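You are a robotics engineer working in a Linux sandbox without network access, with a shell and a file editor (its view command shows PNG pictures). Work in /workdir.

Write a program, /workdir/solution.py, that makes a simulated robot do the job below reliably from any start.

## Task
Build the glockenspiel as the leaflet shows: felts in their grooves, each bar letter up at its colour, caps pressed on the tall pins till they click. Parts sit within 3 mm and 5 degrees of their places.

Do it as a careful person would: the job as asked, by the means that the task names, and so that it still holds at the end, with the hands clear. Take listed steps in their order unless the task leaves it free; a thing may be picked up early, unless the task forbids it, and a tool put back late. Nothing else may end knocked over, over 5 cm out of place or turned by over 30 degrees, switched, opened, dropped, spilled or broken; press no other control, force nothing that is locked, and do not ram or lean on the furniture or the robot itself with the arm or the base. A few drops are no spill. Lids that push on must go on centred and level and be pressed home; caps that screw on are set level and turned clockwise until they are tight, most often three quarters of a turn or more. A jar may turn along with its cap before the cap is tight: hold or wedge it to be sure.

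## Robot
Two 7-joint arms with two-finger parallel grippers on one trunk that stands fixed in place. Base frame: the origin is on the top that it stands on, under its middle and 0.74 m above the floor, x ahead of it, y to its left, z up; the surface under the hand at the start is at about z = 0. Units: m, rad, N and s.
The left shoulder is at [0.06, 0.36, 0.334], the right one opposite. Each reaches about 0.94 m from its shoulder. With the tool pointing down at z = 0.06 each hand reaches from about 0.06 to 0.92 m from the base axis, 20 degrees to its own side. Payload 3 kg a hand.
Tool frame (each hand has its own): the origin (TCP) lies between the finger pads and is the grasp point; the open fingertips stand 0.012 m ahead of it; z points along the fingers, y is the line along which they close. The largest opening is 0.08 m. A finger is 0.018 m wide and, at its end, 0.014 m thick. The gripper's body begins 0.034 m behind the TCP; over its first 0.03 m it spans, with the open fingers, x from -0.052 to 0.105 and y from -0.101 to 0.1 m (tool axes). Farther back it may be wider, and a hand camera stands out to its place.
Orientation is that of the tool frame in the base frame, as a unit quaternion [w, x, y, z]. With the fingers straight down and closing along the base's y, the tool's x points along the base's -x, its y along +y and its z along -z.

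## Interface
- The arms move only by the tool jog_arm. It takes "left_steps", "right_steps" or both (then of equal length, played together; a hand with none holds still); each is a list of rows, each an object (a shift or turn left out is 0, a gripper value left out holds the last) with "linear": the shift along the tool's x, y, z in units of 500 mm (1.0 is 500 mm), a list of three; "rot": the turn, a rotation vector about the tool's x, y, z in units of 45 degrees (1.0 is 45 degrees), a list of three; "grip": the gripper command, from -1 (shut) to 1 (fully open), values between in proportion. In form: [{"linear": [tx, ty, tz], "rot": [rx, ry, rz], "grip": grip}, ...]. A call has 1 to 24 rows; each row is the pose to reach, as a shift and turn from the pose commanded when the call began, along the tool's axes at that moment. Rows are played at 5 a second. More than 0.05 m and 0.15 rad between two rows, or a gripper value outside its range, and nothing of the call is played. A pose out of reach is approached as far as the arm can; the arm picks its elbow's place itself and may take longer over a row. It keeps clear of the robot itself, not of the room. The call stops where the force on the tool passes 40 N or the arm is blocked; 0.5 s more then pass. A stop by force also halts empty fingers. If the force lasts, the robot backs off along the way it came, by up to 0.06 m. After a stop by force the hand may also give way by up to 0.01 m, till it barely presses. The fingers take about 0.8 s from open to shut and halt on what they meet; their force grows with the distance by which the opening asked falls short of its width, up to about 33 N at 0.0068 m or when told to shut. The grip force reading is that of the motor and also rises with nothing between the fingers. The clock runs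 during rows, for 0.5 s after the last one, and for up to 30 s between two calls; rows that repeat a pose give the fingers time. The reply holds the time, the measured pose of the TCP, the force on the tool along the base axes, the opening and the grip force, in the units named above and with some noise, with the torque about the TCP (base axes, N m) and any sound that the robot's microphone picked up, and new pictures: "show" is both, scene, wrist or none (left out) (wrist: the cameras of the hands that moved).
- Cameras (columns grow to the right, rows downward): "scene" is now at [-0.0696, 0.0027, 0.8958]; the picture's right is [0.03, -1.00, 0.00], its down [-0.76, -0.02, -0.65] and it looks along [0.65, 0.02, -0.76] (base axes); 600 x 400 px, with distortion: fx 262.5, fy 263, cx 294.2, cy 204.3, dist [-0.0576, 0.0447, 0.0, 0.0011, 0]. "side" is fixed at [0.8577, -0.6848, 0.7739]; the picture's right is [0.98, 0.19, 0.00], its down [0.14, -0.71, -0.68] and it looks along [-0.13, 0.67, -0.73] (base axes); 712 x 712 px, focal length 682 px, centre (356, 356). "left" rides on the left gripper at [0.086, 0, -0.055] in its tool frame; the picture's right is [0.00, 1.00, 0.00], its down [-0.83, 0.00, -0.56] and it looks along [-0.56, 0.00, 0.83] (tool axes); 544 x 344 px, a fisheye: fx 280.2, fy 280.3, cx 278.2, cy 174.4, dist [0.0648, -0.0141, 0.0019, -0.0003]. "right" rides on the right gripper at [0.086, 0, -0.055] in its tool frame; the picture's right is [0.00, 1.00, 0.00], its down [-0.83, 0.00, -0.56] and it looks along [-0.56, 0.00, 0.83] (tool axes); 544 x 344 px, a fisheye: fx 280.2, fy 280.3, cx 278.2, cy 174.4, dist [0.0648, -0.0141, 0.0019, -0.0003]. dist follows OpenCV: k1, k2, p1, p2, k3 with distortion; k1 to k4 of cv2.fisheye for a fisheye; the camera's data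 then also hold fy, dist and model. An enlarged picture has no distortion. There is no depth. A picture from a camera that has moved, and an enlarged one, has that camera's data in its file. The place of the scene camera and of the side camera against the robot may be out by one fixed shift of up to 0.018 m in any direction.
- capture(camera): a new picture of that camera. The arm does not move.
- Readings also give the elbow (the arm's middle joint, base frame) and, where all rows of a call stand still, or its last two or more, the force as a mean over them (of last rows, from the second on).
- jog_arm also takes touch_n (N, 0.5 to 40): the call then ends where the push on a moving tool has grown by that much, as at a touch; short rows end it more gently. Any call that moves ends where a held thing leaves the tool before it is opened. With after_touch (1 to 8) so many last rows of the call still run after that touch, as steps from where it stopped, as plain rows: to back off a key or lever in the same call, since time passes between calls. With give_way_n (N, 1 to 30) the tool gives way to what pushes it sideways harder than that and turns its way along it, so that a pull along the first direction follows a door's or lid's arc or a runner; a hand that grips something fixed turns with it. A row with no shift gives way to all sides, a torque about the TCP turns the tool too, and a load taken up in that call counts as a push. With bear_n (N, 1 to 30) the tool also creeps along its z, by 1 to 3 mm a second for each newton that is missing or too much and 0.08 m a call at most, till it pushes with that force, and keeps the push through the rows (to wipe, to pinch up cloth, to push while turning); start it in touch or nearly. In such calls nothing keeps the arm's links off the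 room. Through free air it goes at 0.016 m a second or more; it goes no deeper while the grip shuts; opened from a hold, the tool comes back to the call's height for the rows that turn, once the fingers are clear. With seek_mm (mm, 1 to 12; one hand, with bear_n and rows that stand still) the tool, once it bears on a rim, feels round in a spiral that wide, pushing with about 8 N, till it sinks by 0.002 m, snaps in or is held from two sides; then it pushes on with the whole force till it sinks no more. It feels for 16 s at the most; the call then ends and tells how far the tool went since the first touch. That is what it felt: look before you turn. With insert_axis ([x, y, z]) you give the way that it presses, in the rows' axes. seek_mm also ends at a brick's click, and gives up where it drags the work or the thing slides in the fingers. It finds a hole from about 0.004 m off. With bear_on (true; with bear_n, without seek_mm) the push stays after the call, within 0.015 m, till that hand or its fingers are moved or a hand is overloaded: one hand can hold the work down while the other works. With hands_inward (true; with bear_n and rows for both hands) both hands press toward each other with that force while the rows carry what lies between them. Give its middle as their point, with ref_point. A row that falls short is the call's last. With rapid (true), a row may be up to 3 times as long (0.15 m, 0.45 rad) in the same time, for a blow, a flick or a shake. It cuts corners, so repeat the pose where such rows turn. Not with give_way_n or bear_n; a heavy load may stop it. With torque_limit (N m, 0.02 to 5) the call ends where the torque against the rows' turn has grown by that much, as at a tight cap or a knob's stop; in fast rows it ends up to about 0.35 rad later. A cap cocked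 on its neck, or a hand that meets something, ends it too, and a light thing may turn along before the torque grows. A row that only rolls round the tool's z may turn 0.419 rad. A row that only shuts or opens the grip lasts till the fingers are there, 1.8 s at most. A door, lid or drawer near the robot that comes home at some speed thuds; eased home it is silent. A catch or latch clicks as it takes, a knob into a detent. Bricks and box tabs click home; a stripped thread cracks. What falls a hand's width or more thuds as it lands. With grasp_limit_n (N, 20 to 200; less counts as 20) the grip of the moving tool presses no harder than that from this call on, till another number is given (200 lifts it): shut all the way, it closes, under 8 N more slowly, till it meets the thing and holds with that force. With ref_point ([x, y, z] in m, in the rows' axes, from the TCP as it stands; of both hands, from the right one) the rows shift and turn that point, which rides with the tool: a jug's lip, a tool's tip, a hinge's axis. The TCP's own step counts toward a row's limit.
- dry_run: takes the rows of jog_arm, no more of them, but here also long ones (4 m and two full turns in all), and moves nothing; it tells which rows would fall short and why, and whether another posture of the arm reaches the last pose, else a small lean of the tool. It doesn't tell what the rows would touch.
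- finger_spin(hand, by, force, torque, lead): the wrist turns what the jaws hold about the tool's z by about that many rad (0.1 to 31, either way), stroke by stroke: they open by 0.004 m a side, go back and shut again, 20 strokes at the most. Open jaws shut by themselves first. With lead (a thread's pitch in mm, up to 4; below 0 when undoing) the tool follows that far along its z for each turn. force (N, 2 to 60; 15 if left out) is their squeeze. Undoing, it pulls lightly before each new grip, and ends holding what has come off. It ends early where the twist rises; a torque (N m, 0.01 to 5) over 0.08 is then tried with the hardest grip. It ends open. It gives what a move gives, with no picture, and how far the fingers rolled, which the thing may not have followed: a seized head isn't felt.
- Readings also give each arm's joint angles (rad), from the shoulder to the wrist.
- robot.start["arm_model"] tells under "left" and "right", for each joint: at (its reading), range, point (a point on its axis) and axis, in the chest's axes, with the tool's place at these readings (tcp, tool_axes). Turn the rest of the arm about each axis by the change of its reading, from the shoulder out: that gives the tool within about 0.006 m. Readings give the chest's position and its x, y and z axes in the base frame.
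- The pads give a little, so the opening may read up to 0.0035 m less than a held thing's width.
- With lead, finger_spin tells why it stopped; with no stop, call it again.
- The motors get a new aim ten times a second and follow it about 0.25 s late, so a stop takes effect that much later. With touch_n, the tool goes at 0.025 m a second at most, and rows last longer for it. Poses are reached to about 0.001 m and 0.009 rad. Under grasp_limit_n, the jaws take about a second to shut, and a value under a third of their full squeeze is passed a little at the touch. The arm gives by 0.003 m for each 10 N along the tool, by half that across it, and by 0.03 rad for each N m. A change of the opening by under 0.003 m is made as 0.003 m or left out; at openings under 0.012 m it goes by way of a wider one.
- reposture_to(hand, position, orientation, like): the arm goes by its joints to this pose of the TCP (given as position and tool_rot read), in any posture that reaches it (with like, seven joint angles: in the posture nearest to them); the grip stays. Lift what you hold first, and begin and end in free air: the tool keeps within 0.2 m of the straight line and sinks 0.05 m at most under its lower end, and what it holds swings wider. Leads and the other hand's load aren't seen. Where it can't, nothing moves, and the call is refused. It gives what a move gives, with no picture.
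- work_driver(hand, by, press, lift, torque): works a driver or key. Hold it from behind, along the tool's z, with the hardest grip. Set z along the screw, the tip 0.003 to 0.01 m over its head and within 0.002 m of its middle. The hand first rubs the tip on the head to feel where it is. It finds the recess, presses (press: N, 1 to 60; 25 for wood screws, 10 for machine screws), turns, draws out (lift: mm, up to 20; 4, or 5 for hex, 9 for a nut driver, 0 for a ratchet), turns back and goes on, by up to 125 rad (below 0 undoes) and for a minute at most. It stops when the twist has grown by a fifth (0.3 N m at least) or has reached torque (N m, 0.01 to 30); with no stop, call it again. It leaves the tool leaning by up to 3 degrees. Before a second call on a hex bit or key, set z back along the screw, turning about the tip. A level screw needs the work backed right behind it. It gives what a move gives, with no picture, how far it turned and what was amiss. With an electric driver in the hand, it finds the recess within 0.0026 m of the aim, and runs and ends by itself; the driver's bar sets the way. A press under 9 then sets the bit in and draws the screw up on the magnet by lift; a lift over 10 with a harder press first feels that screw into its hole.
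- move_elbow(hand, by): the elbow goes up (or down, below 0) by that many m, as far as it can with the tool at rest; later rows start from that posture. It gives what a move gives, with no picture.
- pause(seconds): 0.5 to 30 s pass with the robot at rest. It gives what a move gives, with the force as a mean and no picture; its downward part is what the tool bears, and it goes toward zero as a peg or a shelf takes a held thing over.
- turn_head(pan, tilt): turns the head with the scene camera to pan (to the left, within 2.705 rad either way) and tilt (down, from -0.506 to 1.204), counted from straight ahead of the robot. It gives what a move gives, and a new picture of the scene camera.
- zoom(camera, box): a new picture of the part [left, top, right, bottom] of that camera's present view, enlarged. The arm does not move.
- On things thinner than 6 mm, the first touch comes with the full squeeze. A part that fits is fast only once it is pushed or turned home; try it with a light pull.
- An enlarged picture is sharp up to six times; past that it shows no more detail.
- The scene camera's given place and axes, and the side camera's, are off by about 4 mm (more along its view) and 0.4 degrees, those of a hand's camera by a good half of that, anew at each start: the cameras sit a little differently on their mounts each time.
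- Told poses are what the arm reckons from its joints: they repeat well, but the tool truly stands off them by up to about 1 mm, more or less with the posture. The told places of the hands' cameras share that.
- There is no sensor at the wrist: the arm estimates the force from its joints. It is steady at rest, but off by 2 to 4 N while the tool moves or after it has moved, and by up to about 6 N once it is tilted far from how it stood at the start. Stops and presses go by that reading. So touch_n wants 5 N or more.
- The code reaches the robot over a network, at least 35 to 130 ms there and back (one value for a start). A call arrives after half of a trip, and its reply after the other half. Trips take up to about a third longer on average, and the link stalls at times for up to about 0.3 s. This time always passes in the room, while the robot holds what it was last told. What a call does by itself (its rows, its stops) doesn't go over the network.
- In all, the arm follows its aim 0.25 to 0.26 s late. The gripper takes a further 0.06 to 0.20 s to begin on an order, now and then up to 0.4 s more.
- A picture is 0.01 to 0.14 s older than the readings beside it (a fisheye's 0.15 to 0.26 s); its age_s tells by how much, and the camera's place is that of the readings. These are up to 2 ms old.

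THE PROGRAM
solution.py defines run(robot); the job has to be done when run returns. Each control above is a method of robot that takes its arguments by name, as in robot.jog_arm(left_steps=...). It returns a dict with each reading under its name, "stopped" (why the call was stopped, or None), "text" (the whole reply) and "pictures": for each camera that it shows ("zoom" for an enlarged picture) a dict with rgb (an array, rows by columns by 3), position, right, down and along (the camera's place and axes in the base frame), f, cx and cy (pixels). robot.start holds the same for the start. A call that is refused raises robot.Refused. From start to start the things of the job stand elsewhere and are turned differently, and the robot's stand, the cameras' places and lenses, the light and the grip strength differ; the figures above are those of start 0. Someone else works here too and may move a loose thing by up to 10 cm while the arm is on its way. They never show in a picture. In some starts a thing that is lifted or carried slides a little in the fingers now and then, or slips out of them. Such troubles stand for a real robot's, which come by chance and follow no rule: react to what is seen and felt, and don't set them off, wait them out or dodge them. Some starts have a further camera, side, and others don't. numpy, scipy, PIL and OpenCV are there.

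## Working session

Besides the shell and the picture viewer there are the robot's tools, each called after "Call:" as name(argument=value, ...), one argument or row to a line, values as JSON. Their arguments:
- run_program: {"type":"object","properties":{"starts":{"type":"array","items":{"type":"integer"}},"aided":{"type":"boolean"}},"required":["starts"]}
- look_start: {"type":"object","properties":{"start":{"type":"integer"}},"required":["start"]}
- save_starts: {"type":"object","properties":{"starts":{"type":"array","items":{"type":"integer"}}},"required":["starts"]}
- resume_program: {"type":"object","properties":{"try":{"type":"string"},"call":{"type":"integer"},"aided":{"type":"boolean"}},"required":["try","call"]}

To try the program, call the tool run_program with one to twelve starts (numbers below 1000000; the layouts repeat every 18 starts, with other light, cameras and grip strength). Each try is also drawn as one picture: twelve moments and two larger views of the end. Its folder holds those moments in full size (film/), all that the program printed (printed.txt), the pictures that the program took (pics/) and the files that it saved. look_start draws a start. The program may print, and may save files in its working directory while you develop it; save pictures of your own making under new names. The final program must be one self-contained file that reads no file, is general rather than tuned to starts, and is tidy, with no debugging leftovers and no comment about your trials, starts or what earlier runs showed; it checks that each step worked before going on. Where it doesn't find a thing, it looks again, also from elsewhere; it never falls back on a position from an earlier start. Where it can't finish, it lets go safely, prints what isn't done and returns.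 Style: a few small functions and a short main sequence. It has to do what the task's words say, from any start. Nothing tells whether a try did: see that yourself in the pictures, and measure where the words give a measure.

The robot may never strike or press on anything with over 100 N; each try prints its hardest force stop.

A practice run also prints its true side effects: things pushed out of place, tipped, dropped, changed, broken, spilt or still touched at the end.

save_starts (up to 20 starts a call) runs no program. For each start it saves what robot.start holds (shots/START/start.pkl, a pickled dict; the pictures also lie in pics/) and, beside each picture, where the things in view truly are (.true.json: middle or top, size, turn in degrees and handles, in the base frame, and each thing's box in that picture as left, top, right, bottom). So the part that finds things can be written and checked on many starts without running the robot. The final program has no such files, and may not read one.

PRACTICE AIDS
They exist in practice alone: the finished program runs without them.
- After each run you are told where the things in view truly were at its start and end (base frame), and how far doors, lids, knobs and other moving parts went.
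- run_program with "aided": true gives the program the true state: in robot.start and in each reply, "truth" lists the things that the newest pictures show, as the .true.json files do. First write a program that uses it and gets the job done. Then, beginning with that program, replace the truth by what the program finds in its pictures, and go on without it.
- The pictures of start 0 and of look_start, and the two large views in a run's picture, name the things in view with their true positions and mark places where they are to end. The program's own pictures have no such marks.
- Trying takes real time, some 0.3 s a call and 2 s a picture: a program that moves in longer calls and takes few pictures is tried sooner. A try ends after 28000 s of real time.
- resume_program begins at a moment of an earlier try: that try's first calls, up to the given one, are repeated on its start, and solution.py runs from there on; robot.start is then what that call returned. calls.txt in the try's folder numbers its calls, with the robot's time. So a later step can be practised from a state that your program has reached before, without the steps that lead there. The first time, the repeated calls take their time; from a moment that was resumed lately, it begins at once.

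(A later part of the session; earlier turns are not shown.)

View /workdir/tmp/m1.png

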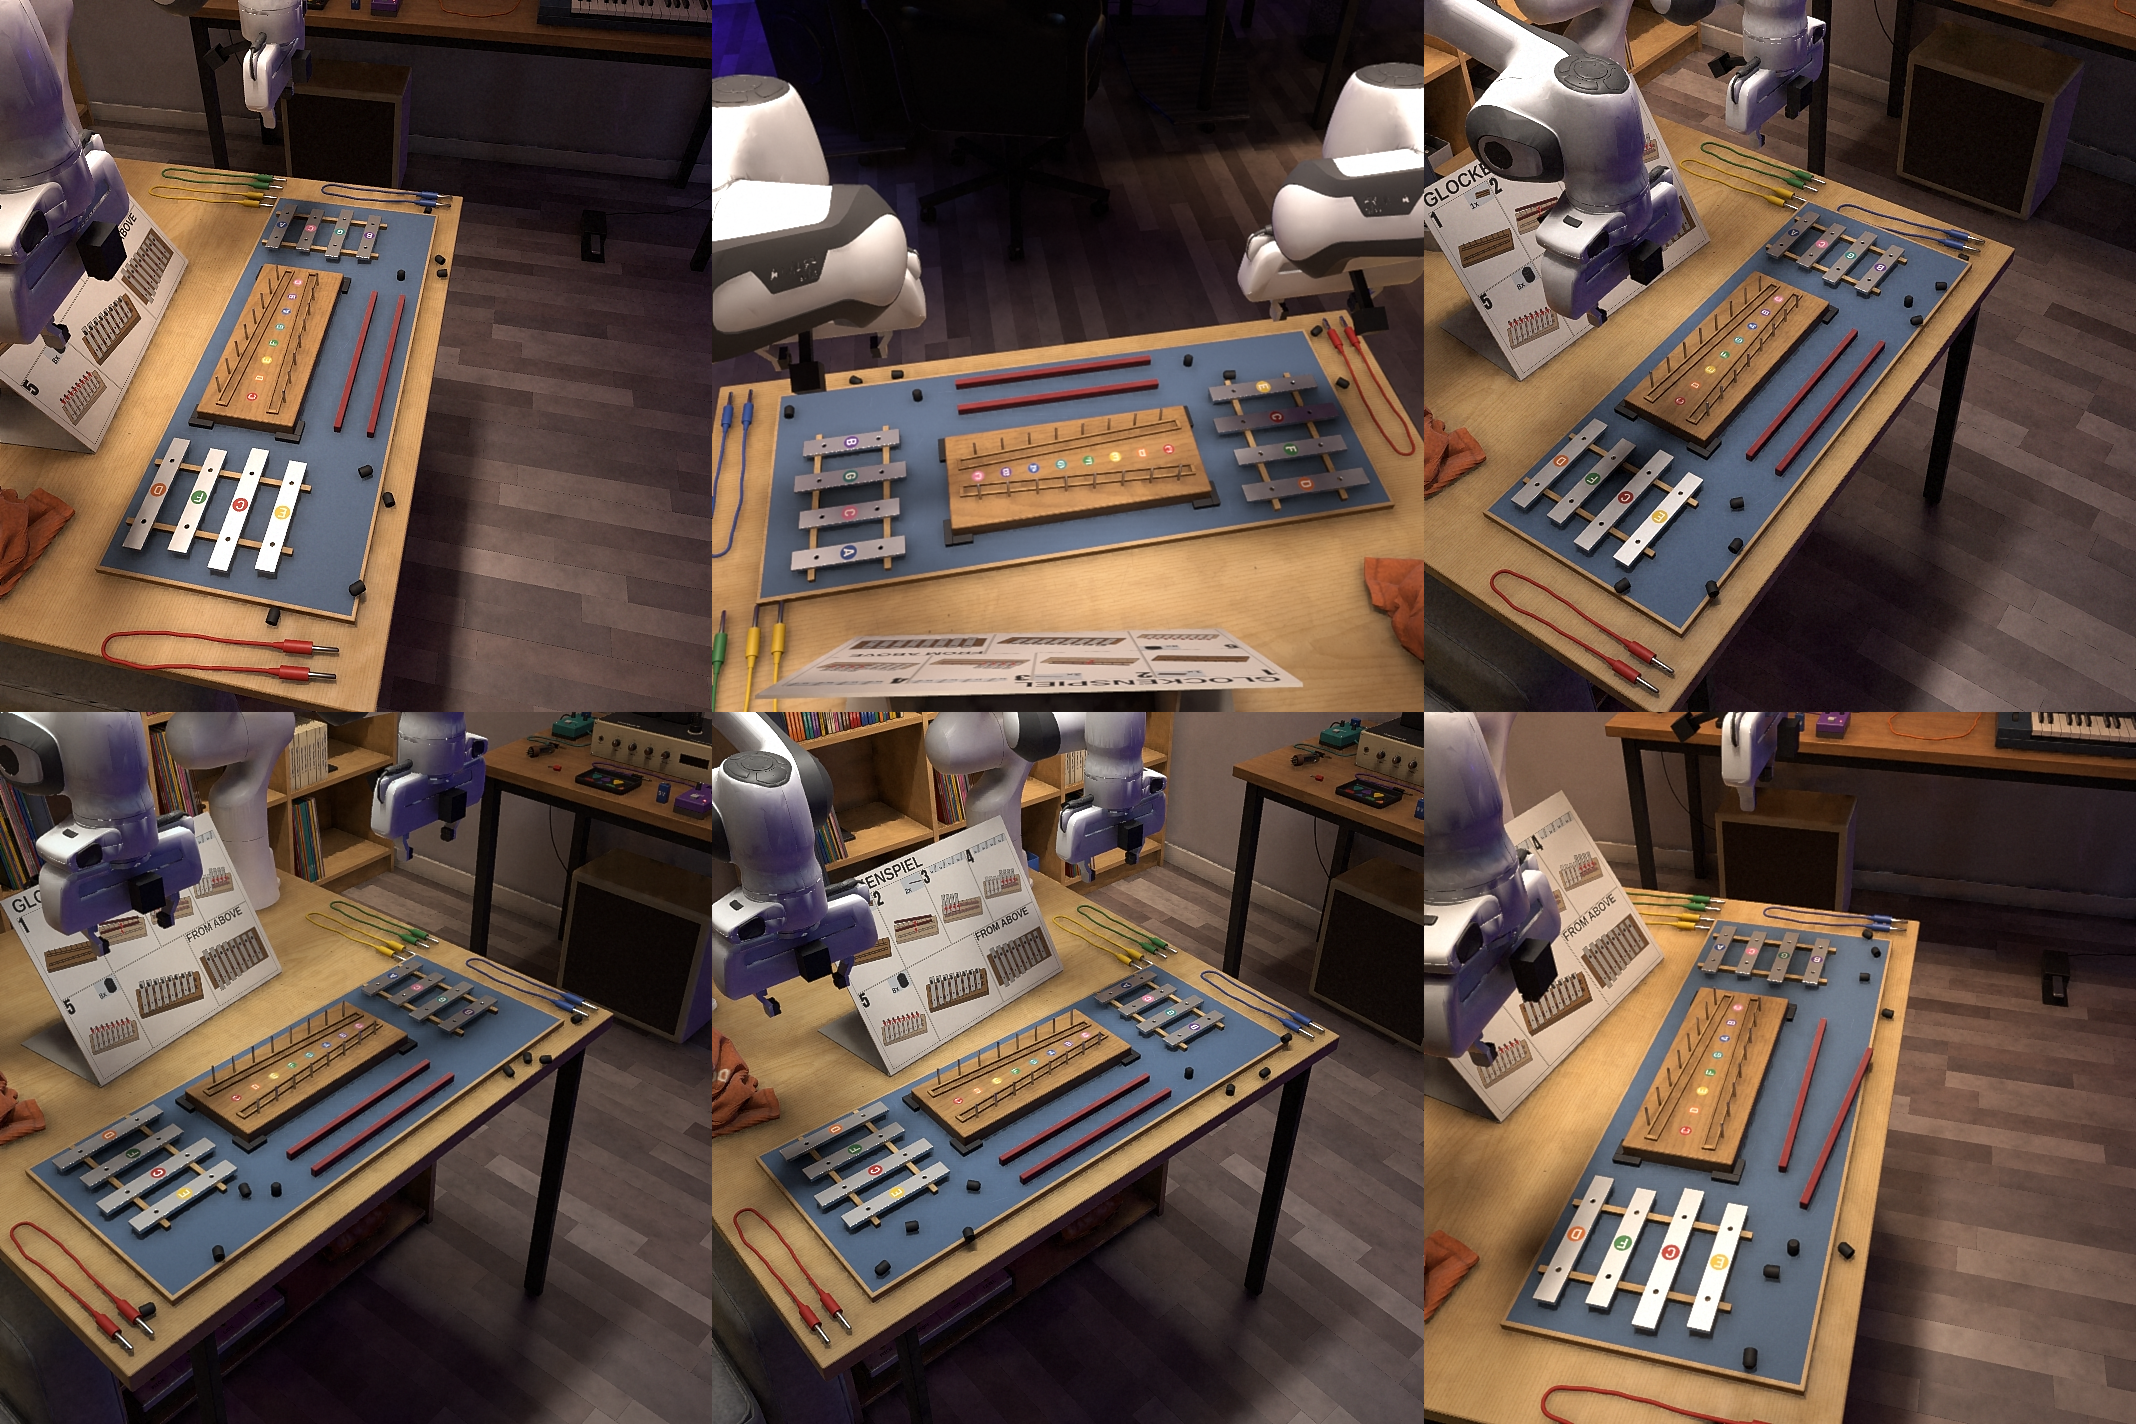

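```bash
cd /workdir; python3 -c "
import json,glob
for s in range(18):
    T={}
    for f in sorted(glob.glob(f'shots/{s}/pics/*.true.json')):
        for t in json.load(open(f))['things']:
            T[(t['name'],tuple(t['centre']))]=t
    print('start',s, len(T), json.load(open(f'shots/{s}/pics/000_side.json'))['position'])
    print('   ',' '.join(f\"{t['name'].replace(' chime bar','').replace(' ','')}({t['centre'][0]},{t['centre'][1]},{t['yaw']:.0f},{t['tilt']})\" for k,t in sorted(T.items()) if 'cap' not in t['name']))
    if s>7: print('   ',' '.join(f\"cap({t['centre'][0]},{t['centre'][1]},{t['centre'][2]},{t['yaw']:.0f},{t['tilt']})\" for k,t in sorted(T.items()) if 'cap' in t['name']))
"
cat > solution.py <<'EOF'
import numpy as np
from scipy.spatial.transform import Rotation as Rot
from PIL import Image

def pose(r,h):
    q=r[h+'_tool_rot']
    return np.array(r[h+'_position']), Rot.from_quat([q[1],q[2],q[3],q[0]])

DOWN=Rot.from_matrix(np.diag([-1.,1,-1]))
class S: pass
def move(robot,h,p,R,grip=None,**kw):
    p0,R0=S.cmd[h]
    d=R0.inv().apply(np.array(p)-p0); w=(R0.inv()*R).as_rotvec()
    n=int(max(1,np.ceil(np.linalg.norm(d)/0.04),np.ceil(np.linalg.norm(w)/0.14)))
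    assert n<=24
    rows=[{'linear':list(d*(i+1)/n/0.5),'rot':list(w*(i+1)/n/(np.pi/4))} for i in range(n)]
    if grip is not None:
        for r in rows: r['grip']=grip
    r=robot.jog_arm(**{h+'_steps':rows},**kw)
    S.cmd[h]=(np.array(p),R)
    print(h,p,r['stopped'],r[h+'_position'],r['time_s'])
    return r

def run(robot):
    S.cmd={h:pose(robot.start,h) for h in ('left','right')}
    Rz=lambda a:Rot.from_euler('z',a,degrees=True)
    Ry=lambda a:Rot.from_euler('y',a,degrees=True)
    r=move(robot,'left',[0.55,0.45,0.35],DOWN)
    print(r['text']); print(r.keys())
    r=move(robot,'right',[0.55,-0.55,0.40],DOWN)
    z=robot.zoom(camera='side',box=[0,80,420,400])
    print(z['text'], {k:v for k,v in z['pictures']['zoom'].items() if k!='rgb'}, z['pictures']['zoom']['rgb'].shape)
    robot.zoom(camera='side',box=[40,120,200,280])
    robot.zoom(camera='side',box=[160,100,320,260])
    robot.zoom(camera='side',box=[80,220,240,380])
    robot.zoom(camera='side',box=[200,170,360,330])
    r=move(robot,'right',[0.62,-0.05,0.15],DOWN)
    robot.capture(camera='right')
    r=move(robot,'right',[0.62,-0.08,0.10],DOWN)
    robot.capture(camera='right')
    z=robot.zoom(camera='right',box=[136,0,408,172])
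    print(z['text'], {k:v for k,v in z['pictures']['zoom'].items() if k!='rgb'}, z['pictures']['zoom']['rgb'].shape)
    r=move(robot,'right',[0.56,0.0,0.15],Ry(34)*DOWN)
    robot.capture(camera='right')
    r=move(robot,'right',[0.76,-0.25,0.10],DOWN)
    robot.capture(camera='right')
    robot.zoom(camera='right',box=[136,0,408,172])
EOF
```

```text
start 0 16 [0.8577, -0.6848, 0.7739]
    a(0.52,0.3,-180,0) b(0.685,0.3,-180,0) d(0.52,-0.28,-180,0) e(0.685,-0.28,180,0) f(0.575,-0.28,-180,0) feltstrip(0.722,0.01,90,0) feltstrip(0.769,0.01,90,0) g(0.63,0.3,-180,0) highc(0.575,0.3,-180,0) lowc(0.63,-0.28,-180,0)
start 1 16 [0.0305, 0.06, 0.867]
    a(0.52,0.25,-180,0) b(0.685,0.25,-180,0) d(0.52,-0.33,-180,0) e(0.685,-0.33,180,0) f(0.575,-0.33,-180,0) feltstrip(0.722,-0.04,90,0) feltstrip(0.769,-0.04,90,0) g(0.63,0.25,-180,0) highc(0.575,0.25,-180,0) lowc(0.63,-0.33,-180,0)
start 2 16 [1.2099, -0.8013, 1.0432]
    a(0.52,0.3,180,0) b(0.685,0.3,180,0) d(0.52,-0.28,180,0) e(0.685,-0.28,180,0) f(0.575,-0.28,180,0) feltstrip(0.722,0.01,90,0) feltstrip(0.769,0.01,90,0) g(0.63,0.3,180,0) highc(0.575,0.3,180,0) lowc(0.63,-0.28,180,0)
start 3 16 [1.4399, -0.7626, 0.8578]
    a(0.52,0.3,180,0) b(0.685,0.3,180,0) d(0.52,-0.28,180,0) e(0.685,-0.28,180,0) f(0.575,-0.28,180,0) feltstrip(0.722,0.01,90,0) feltstrip(0.769,0.01,90,0) g(0.63,0.3,180,0) highc(0.575,0.3,180,0) lowc(0.63,-0.28,180,0)
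start 4 16 [1.4582, -0.636, 0.8895]
    a(0.52,0.3,-180,0) b(0.685,0.3,-180,0) d(0.52,-0.28,-180,0) e(0.685,-0.28,180,0) f(0.575,-0.28,-180,0) feltstrip(0.722,0.01,90,0) feltstrip(0.769,0.01,90,0) g(0.63,0.3,-180,0) highc(0.575,0.3,-180,0) lowc(0.63,-0.28,-180,0)
start 5 16 [0.8496, -0.7442, 0.7123]
    a(0.52,0.25,180,0) b(0.685,0.25,180,0) d(0.52,-0.33,180,0) e(0.685,-0.33,180,0) f(0.575,-0.33,180,0) feltstrip(0.722,-0.04,90,0) feltstrip(0.778,-0.089,-98,0) g(0.63,0.25,180,0) highc(0.575,0.25,180,0) lowc(0.63,-0.33,180,0)
start 6 16 [1.1535, 0.7596, 0.5664]
    a(0.52,0.3,180,0) b(0.685,0.3,180,0) d(0.52,-0.28,180,0) e(0.685,-0.28,180,0) f(0.575,-0.28,180,0) feltstrip(0.722,0.01,90,0) feltstrip(0.769,0.01,90,0) g(0.63,0.3,180,0) highc(0.575,0.3,180,0) lowc(0.63,-0.28,180,0)
start 7 16 [1.3444, 0.5437, 0.4564]
    a(0.52,0.3,-180,0) b(0.685,0.3,-180,0) d(0.52,-0.28,-180,0) e(0.685,-0.28,180,0) f(0.575,-0.28,-180,0) feltstrip(0.722,0.01,90,0) feltstrip(0.769,0.01,90,0) g(0.63,0.3,-180,0) highc(0.575,0.3,-180,0) lowc(0.63,-0.28,-180,0)
start 8 16 [0.9411, -0.3306, 1.3626]
    a(0.52,0.3,180,0) b(0.685,0.3,180,0) d(0.52,-0.28,180,0) e(0.685,-0.28,180,0) f(0.575,-0.28,180,0) feltstrip(0.722,0.01,90,0) feltstrip(0.769,0.01,90,0) g(0.63,0.3,180,0) highc(0.575,0.3,180,0) lowc(0.63,-0.28,180,0)
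    cap(0.724,-0.407,0.007,-137,88) cap(0.725,-0.319,0.019,-126,90) cap(0.758,-0.19,0.021,-90,0) cap(0.758,0.21,0.021,-90,0) cap(0.798,0.252,0.019,124,90) cap(0.799,-0.247,0.019,-128,90)
start 9 16 [1.2362, -0.783, 0.337]
    a(0.52,0.3,180,0) b(0.685,0.3,180,0) d(0.52,-0.28,180,0) e(0.685,-0.28,180,0) f(0.575,-0.28,180,0) feltstrip(0.722,0.01,90,0) feltstrip(0.769,0.01,90,0) g(0.63,0.3,180,0) highc(0.575,0.3,180,0) lowc(0.63,-0.28,180,0)
    cap(0.719,-0.274,0.019,122,90) cap(0.742,-0.239,0.019,-71,90) cap(0.758,0.21,0.021,-90,0) cap(0.814,-0.362,0.009,19,180) cap(0.817,-0.401,0.007,-134,90) cap(0.817,0.239,0.007,-99,90)
start 10 16 [1.0664, -0.7975, 0.5766]
    a(0.57,0.25,-180,0) b(0.735,0.25,-180,0) d(0.57,-0.33,-180,0) e(0.735,-0.33,180,0) f(0.625,-0.33,-180,0) feltstrip(0.772,-0.04,90,0) feltstrip(0.819,-0.04,90,0) g(0.68,0.25,-180,0) highc(0.625,0.25,-180,0) lowc(0.68,-0.33,-180,0)
    cap(0.769,-0.259,0.019,166,90) cap(0.775,-0.316,0.019,164,90) cap(0.808,0.21,0.021,-90,0) cap(0.817,-0.419,0.019,147,90) cap(0.841,-0.35,0.019,-99,90) cap(0.848,0.178,0.019,-98,90)
start 11 16 [1.0261, -0.9712, 0.8903]
    a(0.52,0.35,-180,0) b(0.685,0.35,-180,0) d(0.52,-0.23,-180,0) e(0.685,-0.23,180,0) f(0.575,-0.23,-180,0) feltstrip(0.722,0.06,90,0) feltstrip(0.769,0.06,90,0) g(0.63,0.35,-180,0) highc(0.575,0.35,-180,0) lowc(0.63,-0.23,-180,0)
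    cap(0.726,-0.398,0.007,-98,90) cap(0.727,-0.162,0.019,174,90) cap(0.729,-0.204,0.019,97,90) cap(0.757,-0.298,0.019,72,90) cap(0.808,0.307,0.009,-24,0) cap(0.822,0.285,0.007,-53,88)
start 12 16 [1.0979, -0.1391, 1.3663]
    a(0.52,0.35,180,0) b(0.685,0.35,180,0) d(0.52,-0.23,180,0) e(0.685,-0.23,180,0) f(0.575,-0.23,180,0) feltstrip(0.722,0.06,90,0) feltstrip(0.773,0.026,101,0) g(0.63,0.35,180,0) highc(0.575,0.35,180,0) lowc(0.63,-0.23,180,0)
    cap(0.758,-0.14,0.021,-90,0) cap(0.793,-0.157,0.019,170,88) cap(0.795,-0.274,0.019,-164,88) cap(0.798,-0.228,0.019,-124,84) cap(0.814,0.254,0.007,-66,90) cap(0.816,0.308,0.007,-47,90)
start 13 16 [1.0586, -0.5538, 0.7586]
    a(0.52,0.3,180,0) b(0.685,0.3,180,0) d(0.52,-0.28,180,0) e(0.685,-0.28,180,0) f(0.575,-0.28,180,0) feltstrip(0.722,0.01,90,0) feltstrip(0.783,-0.002,-95,0) g(0.63,0.3,180,0) highc(0.575,0.3,180,0) lowc(0.63,-0.28,180,0)
    cap(0.758,-0.29,0.021,-90,0) cap(0.758,0.26,0.021,-90,0) cap(0.761,0.23,0.019,162,90) cap(0.8,-0.194,0.019,-177,90) cap(0.813,-0.265,0.007,-128,90) cap(0.816,-0.37,0.007,7,88)
start 14 16 [1.0675, -0.6221, 0.7777]
    a(0.52,0.3,-180,0) b(0.685,0.3,-180,0) d(0.52,-0.28,-180,0) e(0.685,-0.28,180,0) f(0.575,-0.28,-180,0) feltstrip(0.722,0.01,90,0) feltstrip(0.769,0.01,90,0) g(0.63,0.3,-180,0) highc(0.575,0.3,-180,0) lowc(0.63,-0.28,-180,0)
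    cap(0.719,-0.446,0.007,-103,90) cap(0.73,-0.276,0.019,-121,90) cap(0.758,0.21,0.021,-90,0) cap(0.779,-0.193,0.019,144,90) cap(0.784,-0.31,0.019,-179,90) cap(0.808,0.245,0.007,14,88)
start 15 16 [1.0562, -0.4698, 0.8581]
    a(0.52,0.3,180,0) b(0.685,0.3,180,0) d(0.52,-0.28,180,0) e(0.685,-0.28,180,0) f(0.575,-0.28,180,0) feltstrip(0.721,0.032,-97,0) feltstrip(0.769,0.01,90,0) g(0.63,0.3,180,0) highc(0.575,0.3,180,0) lowc(0.63,-0.28,180,0)
    cap(0.728,-0.201,0.019,-128,90) cap(0.746,-0.371,0.019,167,90) cap(0.798,-0.24,0.019,175,90) cap(0.818,0.243,0.007,-76,88) cap(0.821,0.203,0.007,65,90) cap(0.822,-0.333,0.007,38,88)
start 16 16 [1.0198, 0.7138, 0.6451]
    a(0.52,0.3,180,0) b(0.685,0.3,180,0) d(0.52,-0.28,180,0) e(0.685,-0.28,180,0) f(0.575,-0.28,180,0) feltstrip(0.722,0.01,90,0) feltstrip(0.788,0.011,-90,0) g(0.63,0.3,180,0) highc(0.575,0.3,180,0) lowc(0.63,-0.28,180,0)
    cap(0.724,-0.27,0.019,166,90) cap(0.729,-0.214,0.019,-89,90) cap(0.737,-0.311,0.019,11,90) cap(0.762,-0.405,0.007,165,90) cap(0.785,0.278,0.019,123,90) cap(0.818,0.231,0.007,153,90)
start 17 16 [0.7447, -0.9927, 0.9601]
    a(0.52,0.3,180,0) b(0.685,0.3,180,0) d(0.52,-0.28,180,0) e(0.685,-0.28,180,0) f(0.575,-0.28,180,0) feltstrip(0.722,0.01,90,0) feltstrip(0.769,0.01,90,0) g(0.63,0.3,180,0) highc(0.575,0.3,180,0) lowc(0.63,-0.28,180,0)
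    cap(0.745,-0.408,0.007,-59,90) cap(0.745,-0.297,0.019,-134,90) cap(0.758,0.21,0.021,-90,0) cap(0.779,0.254,0.019,152,90) cap(0.816,-0.184,0.007,25,90) cap(0.837,-0.287,0.007,134,90)
```

Call:
run_program(
  starts=[4],
)

```text
start 4: the program ran to its end; ended at 15 s after 17 calls; force stops 0; side effects: none; picture: runs/003_start4/film.png
truly, at the start (base frame, m): felt strip middle [0.722, 0.01, 0.019], turned 90.0 degrees; felt strip middle [0.769, 0.01, 0.019], turned 90.0 degrees; low c chime bar middle [0.63, -0.28, 0.024], turned -180.0 degrees; d chime bar middle [0.52, -0.28, 0.024], turned -180.0 degrees; e chime bar middle [0.685, -0.28, 0.024], turned 180.0 degrees; f chime bar middle [0.575, -0.28, 0.024], turned -180.0 degrees; g chime bar middle [0.63, 0.3, 0.024], turned -180.0 degrees; a chime bar middle [0.52, 0.3, 0.024], turned -180.0 degrees; b chime bar middle [0.685, 0.3, 0.024], turned -180.0 degrees; high c chime bar middle [0.575, 0.3, 0.024], turned -180.0 degrees; pin cap middle [0.735, -0.19, 0.019], turned 52.0 degrees; pin cap middle [0.8, -0.245, 0.019], turned 170.0 degrees; pin cap middle [0.742, -0.293, 0.019], turned 75.0 degrees; pin cap middle [0.775, -0.359, 0.019], turned -89.0 degrees; pin cap middle [0.758, 0.21, 0.021], turned -90.0 degrees; pin cap middle [0.818, 0.242, 0.007], turned 33.0 degrees
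truly, at the end (base frame, m): felt strip middle [0.722, 0.01, 0.019], turned 90.0 degrees; felt strip middle [0.769, 0.01, 0.019], turned 90.0 degrees; low c chime bar middle [0.63, -0.28, 0.024], turned -180.0 degrees; d chime bar middle [0.52, -0.28, 0.024], turned -180.0 degrees; e chime bar middle [0.685, -0.28, 0.024], turned 180.0 degrees; f chime bar middle [0.575, -0.28, 0.024], turned -180.0 degrees; g chime bar middle [0.63, 0.3, 0.024], turned -180.0 degrees; a chime bar middle [0.52, 0.3, 0.024], turned -180.0 degrees; b chime bar middle [0.685, 0.3, 0.024], turned -180.0 degrees; high c chime bar middle [0.575, 0.3, 0.024], turned -180.0 degrees; pin cap middle [0.735, -0.19, 0.019], turned 52.0 degrees; pin cap middle [0.8, -0.245, 0.019], turned 170.0 degrees; pin cap middle [0.742, -0.293, 0.019], turned 75.0 degrees; pin cap middle [0.775, -0.359, 0.019], turned -89.0 degrees; pin cap middle [0.758, 0.21, 0.021], turned -90.0 degrees; pin cap middle [0.818, 0.242, 0.007], turned 33.0 degrees
left [0.55, 0.45, 0.35] None [0.5497, 0.4508, 0.35] 1.8
time_s: 1.8
left_position: [0.5497, 0.4508, 0.35]
left_tool_rot: [0.0, 0.001, 1.0, -0.001]
left_ft_force: [0.0, -0.5, -1.2]
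left_wrist_torque: [-0.05, -0.1, -0.08]
left_width: 0.0801
left_grasp_force: 0.0
left_joint angles: [-0.052, -0.162, -0.127, 2.206, -0.021, 1.098, -0.169]
left_elbow: [0.089, 0.3721, 0.6588]
right_position: [0.5495, -0.2898, 0.2845]
right_tool_rot: [-0.001, 0.0, 1.0, 0.0]
right_ft_force: [0.4, 0.1, 0.3]
right_wrist_torque: [-0.03, 0.04, 0.04]
right_width: 0.0801
right_grasp_force: 0.0
right_joint angles: [0.079, -0.101, 0.063, 2.316, 0.009, 0.927, 0.136]
right_elbow: [0.11, -0.3511, 0.6571]
left joints allow a turn about the tool's z of: [3.491, -2.269]
chest position: [0.0001, -0.0, 0.3341]
chest axes: [[1.0, 0.0, 0.0], [0.0, 1.0, 0.0], [0.0, 0.0, 1.0]]
head pan, tilt: [0.045, 0.871]
dict_keys(['stopped', 'text', 'time_s', 'left_position', 'left_tool_rot', 'left_ft_force', 'left_wrist_torque', 'left_width', 'left_grasp_force', 'left_joint angles', 'left_elbow', 'right_position', 'right_tool_rot', 'right_ft_force', 'right_wrist_torque', 'right_width', 'right_grasp_force', 'right_joint angles', 'right_elbow', "left joints allow a turn about the tool's z of", 'chest position', 'chest axes', 'head pan, tilt', 'pictures'])
right [0.55, -0.55, 0.4] None [0.5499, -0.5505, 0.4003] 4.1
1.70 times; it has an f, cx and cy of its own {'position': array([ 1.4582, -0.636 ,  0.8895]), 'right': array([0.6539, 0.7566, 0.    ]), 'down': array([ 0.4716, -0.4076, -0.7819]), 'along': array([-0.5916,  0.5113, -0.6234]), 'f': 1506.4, 'cx': 603.5, 'cy': 552.6, 'age_s': 0.031} (712, 712, 3)
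right [0.62, -0.05, 0.15] None [0.6202, -0.0512, 0.1498] 8.7
right [0.62, -0.08, 0.1] None [0.6207, -0.0807, 0.1006] 10.4
1.65 times; it has an f, cx and cy of its own {'position': array([ 0.5359, -0.0807,  0.1551]), 'right': array([ 1.6e-03,  1.0e+00, -7.0e-04]), 'down': array([ 0.8274, -0.0009,  0.5617]), 'along': array([ 0.5617, -0.0015, -0.8274]), 'f': 461.7, 'cx': 286.3, 'cy': 449.4, 'age_s': 0.211} (544, 544, 3)
right [0.56, 0.0, 0.15] None [0.5598, 0.0004, 0.1502] 12.1
right [0.76, -0.25, 0.1] None [0.7605, -0.2506, 0.0997] 14.4
```

```bash
cd /workdir; ls runs/003_start4 runs/003_start4/pics; cat runs/003_start4/calls.txt | cut -c1-200; cat > mont.py <<'EOF'
import sys
from PIL import Image, ImageDraw
out=sys.argv[1]; cols=int(sys.argv[2]); sc=float(sys.argv[3]); fs=sys.argv[4:]
ims=[Image.open(f).convert('RGB') for f in fs]
ims=[i.resize((int(i.width*sc),int(i.height*sc)),Image.LANCZOS) for i in ims]
w=max(i.width for i in ims);h=max(i.height for i in ims)
W=Image.new('RGB',(w*cols,h*((len(ims)+cols-1)//cols)))
for k,i in enumerate(ims):
    ImageDraw.Draw(i).text((2,2),fs[k].split('/')[-1],fill=(255,255,0))
    W.paste(i,((k%cols)*w,(k//cols)*h))
W.save(out)
EOF
python3 mont.py tmp/m1.png 2 1 $(ls runs/003_start4/pics/*zoom*.png | sed -n 2,5p)
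```

```text
runs/003_start4:
calls.txt
film
film.png
pics
printed.txt
solution.py

runs/003_start4/pics:
000_left.json
000_left.png
000_right.json
000_right.png
000_scene.json
000_scene.png
000_side.json
000_side.png
003_zoom.json
003_zoom.png
004_zoom.json
004_zoom.png
005_zoom.json
005_zoom.png
006_zoom.json
006_zoom.png
007_zoom.json
007_zoom.png
010_right.json
010_right.png
012_right.json
012_right.png
013_zoom.json
013_zoom.png
015_right.json
015_right.png
018_right.json
018_right.png
019_zoom.json
019_zoom.png
1 1.8 s jog_arm
2 4.1 s jog_arm
3 4.1 s zoom
4 4.2 s zoom
5 4.2 s zoom
6 4.3 s zoom
7 4.4 s zoom
8 8.7 s jog_arm
9 8.7 s capture
10 10.4 s jog_arm
11 10.4 s capture
12 10.5 s zoom
13 12.1 s jog_arm
14 12.1 s capture
15 14.4 s jog_arm
16 14.5 s capture
17 14.6 s zoom
```

View /workdir/tmp/m1.png

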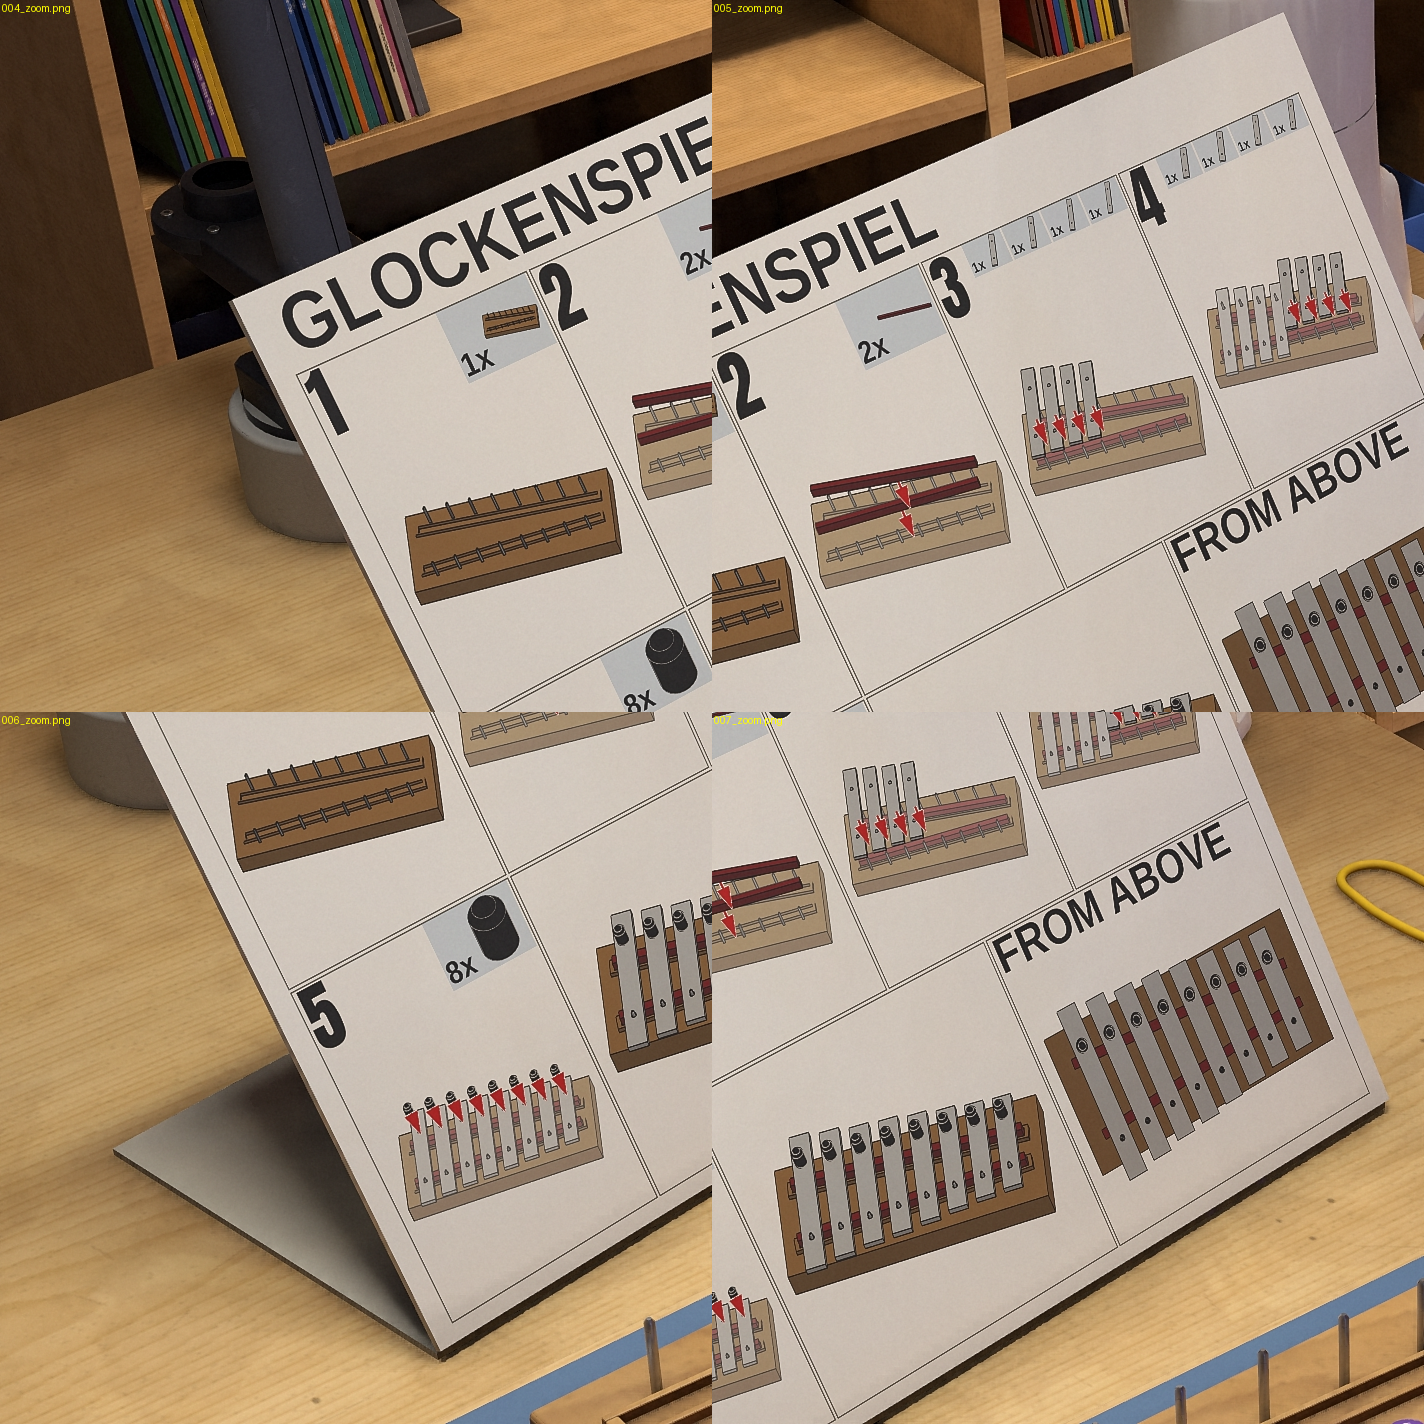

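```bash
cd /workdir; python3 mont.py tmp/m1.png 2 1.7 runs/003_start4/pics/01[0258]_right.png; python3 mont.py tmp/m2.png 2 1.5 runs/003_start4/pics/01[39]_zoom.png
```

```text
(no output)
```

View /workdir/tmp/m1.png

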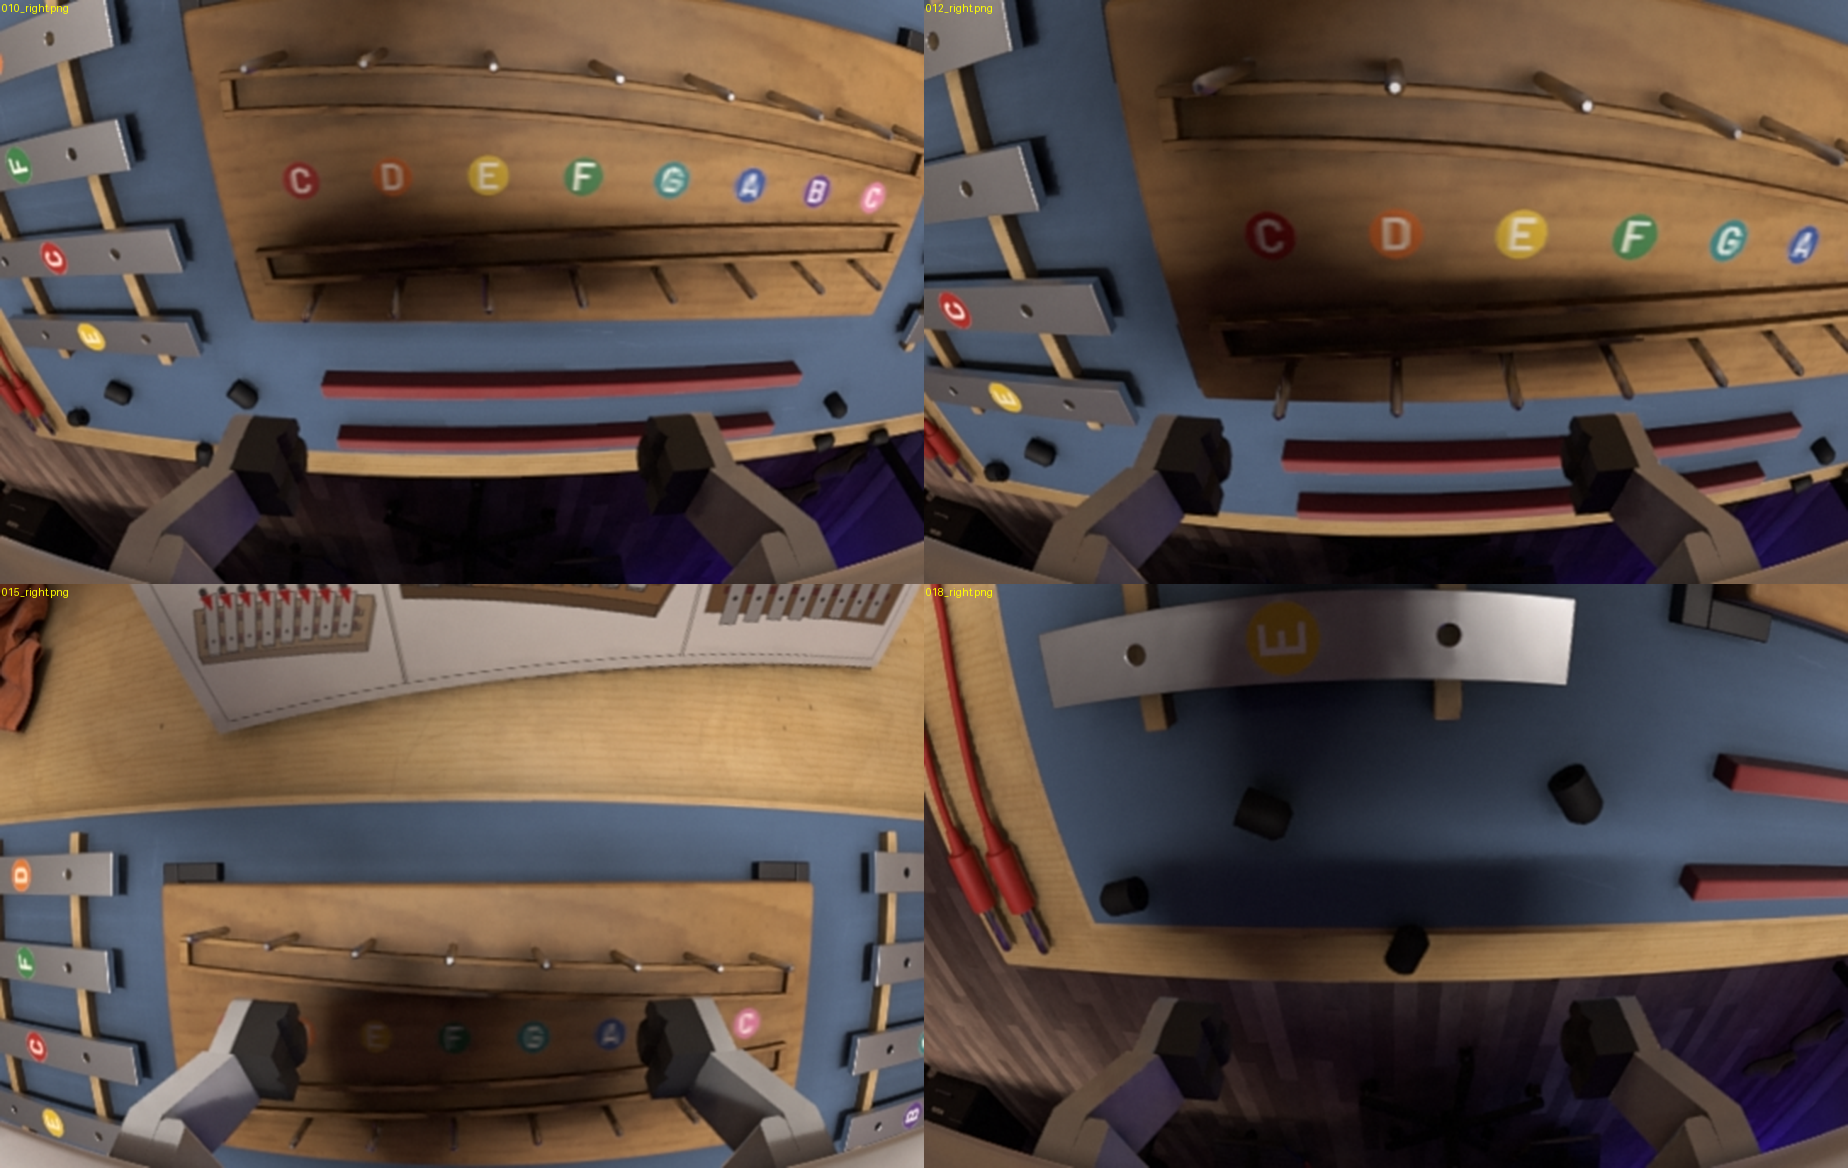

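View /workdir/tmp/m2.png

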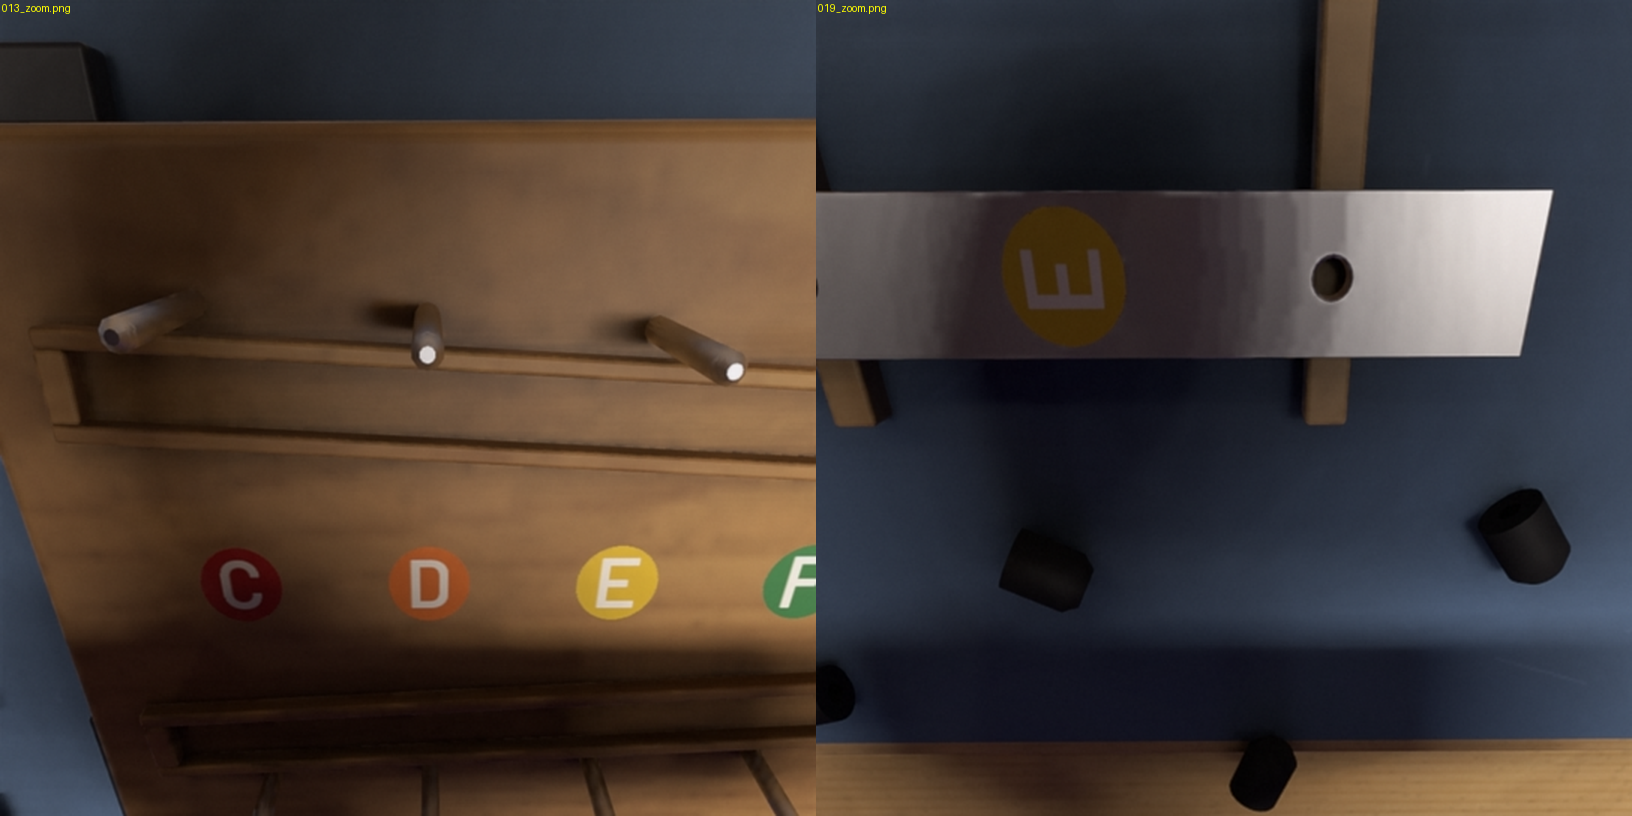

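```bash
cd /workdir; cat > explib.py <<'EOF'
import numpy as np, pickle
from scipy.spatial.transform import Rotation as Rot
def pose(r,h):
    q=r[h+'_tool_rot']
    return np.array(r[h+'_position']), Rot.from_quat([q[1],q[2],q[3],q[0]])
DOWN=Rot.from_matrix(np.diag([-1.,1,-1]))
Rz=lambda a:Rot.from_euler('z',a,degrees=True)
Ry=lambda a:Rot.from_euler('y',a,degrees=True)
Rx=lambda a:Rot.from_euler('x',a,degrees=True)
def ori(yaw=0,tilt=0): return Rz(yaw)*Ry(tilt)*DOWN   # tilt>0: camera up
class S: log=[]
def init(robot):
    S.robot=robot
    S.cmd={h:pose(robot.start,h) for h in ('left','right')}
def move(h,p,R,grip=None,step=0.04,hold=0,quiet=False,**kw):
    p0,R0=S.cmd[h]
    d=R0.inv().apply(np.array(p)-p0); w=(R0.inv()*R).as_rotvec()
    n=int(max(1,np.ceil(np.linalg.norm(d)/step),np.ceil(np.linalg.norm(w)/0.14)))
    assert n+hold<=24
    rows=[{'linear':list(d*min(i+1,n)/n/0.5),'rot':list(w*min(i+1,n)/n/(np.pi/4))} for i in range(n+hold)]
    if grip is not None:
        for r in rows: r['grip']=grip
    r=S.robot.jog_arm(**{h+'_steps':rows},**kw)
    S.cmd[h]=(np.array(p,float),R)
    pm,Rm=pose(r,h)
    if r['stopped']: S.cmd[h]=(pm,Rm)
    if not quiet: print(h,np.round(p,4),r['stopped'],'err',np.round((pm-p)*1000,1),np.round((Rm*R.inv()).as_rotvec(degrees=True),2),'F',r[h+'_ft_force'],'w',r[h+'_width'],r[h+'_grasp_force'],'t',r['time_s'])
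    S.r=r
    return r
def shot(h,box=None,tag=''):
    r=S.robot.capture(camera=h) if box is None else S.robot.zoom(camera=h,box=[float(b) for b in box])
    p=r['pictures'][h if box is None else 'zoom']
    S.log.append(dict(tag=tag,cam=h,pic=p,read={k:v for k,v in S.r.items() if k!='pictures'},own={k:v for k,v in r.items() if k!='pictures'}))
    return p
def dump(name='log.pkl'):
    pickle.dump(S.log,open(name,'wb'))
def pinproj(c,P):
    d=np.array(P)-c['position']
    return np.array([c['cx']+c['f']*(d@c['right'])/(d@c['along']),c['cy']+c['f']*(d@c['down'])/(d@c['along'])])
EOF
cat > e2.py <<'EOF'
def run(robot):
    init(robot)
    side=robot.start['pictures']['side']
    move('left',[0.55,0.45,0.35],DOWN)
    p=np.array([0.68,-0.25,0.2])
    v=side['position']-p; yaw=np.degrees(np.arctan2(v[1],v[0]))+90
    print(yaw)
    for yw,g in ((yaw,1),(yaw-90,1),(yaw-90,-0.4)):
        move('right',p,ori(yw),grip=g,hold=4)
        u=pinproj(side,p+[0,0,0.05]); k=side['f']/np.linalg.norm(v)
        shot('side',[u[0]-0.14*k,u[1]-0.14*k,u[0]+0.14*k,u[1]+0.14*k],'grip')
        u=pinproj(side,p)
        shot('side',[u[0]-0.06*k,u[1]-0.06*k,u[0]+0.06*k,u[1]+0.06*k],'tips')
    move('right',[0.62,-0.1,0.2],ori(0),grip=1)
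    for p,yw,t in (([0.64,-0.07,0.14],0,0),([0.64,0.01,0.14],0,0),([0.64,0.09,0.14],0,0),([0.70,0.01,0.14],0,0),([0.60,0.01,0.14],0,0),
                   ([0.60,0.01,0.16],0,20),([0.60,0.02,0.14],45,0),([0.60,0.06,0.14],90,0),([0.60,-0.02,0.14],90,0),([0.62,0.0,0.14],0,-10),([0.60,-0.02,0.14],-45,0),([0.60,-0.04,0.14],-90,0),([0.60,0.04,0.14],-90,0)):
        move('right',p,ori(yw,t),hold=2)
        shot('right',None,'frame')
        shot('right',[122,0,422,300],'frame')
    print(S.log[-1]['own'])
    dump()
EOF
cat explib.py e2.py > solution.py
```

```text
(no output)
```

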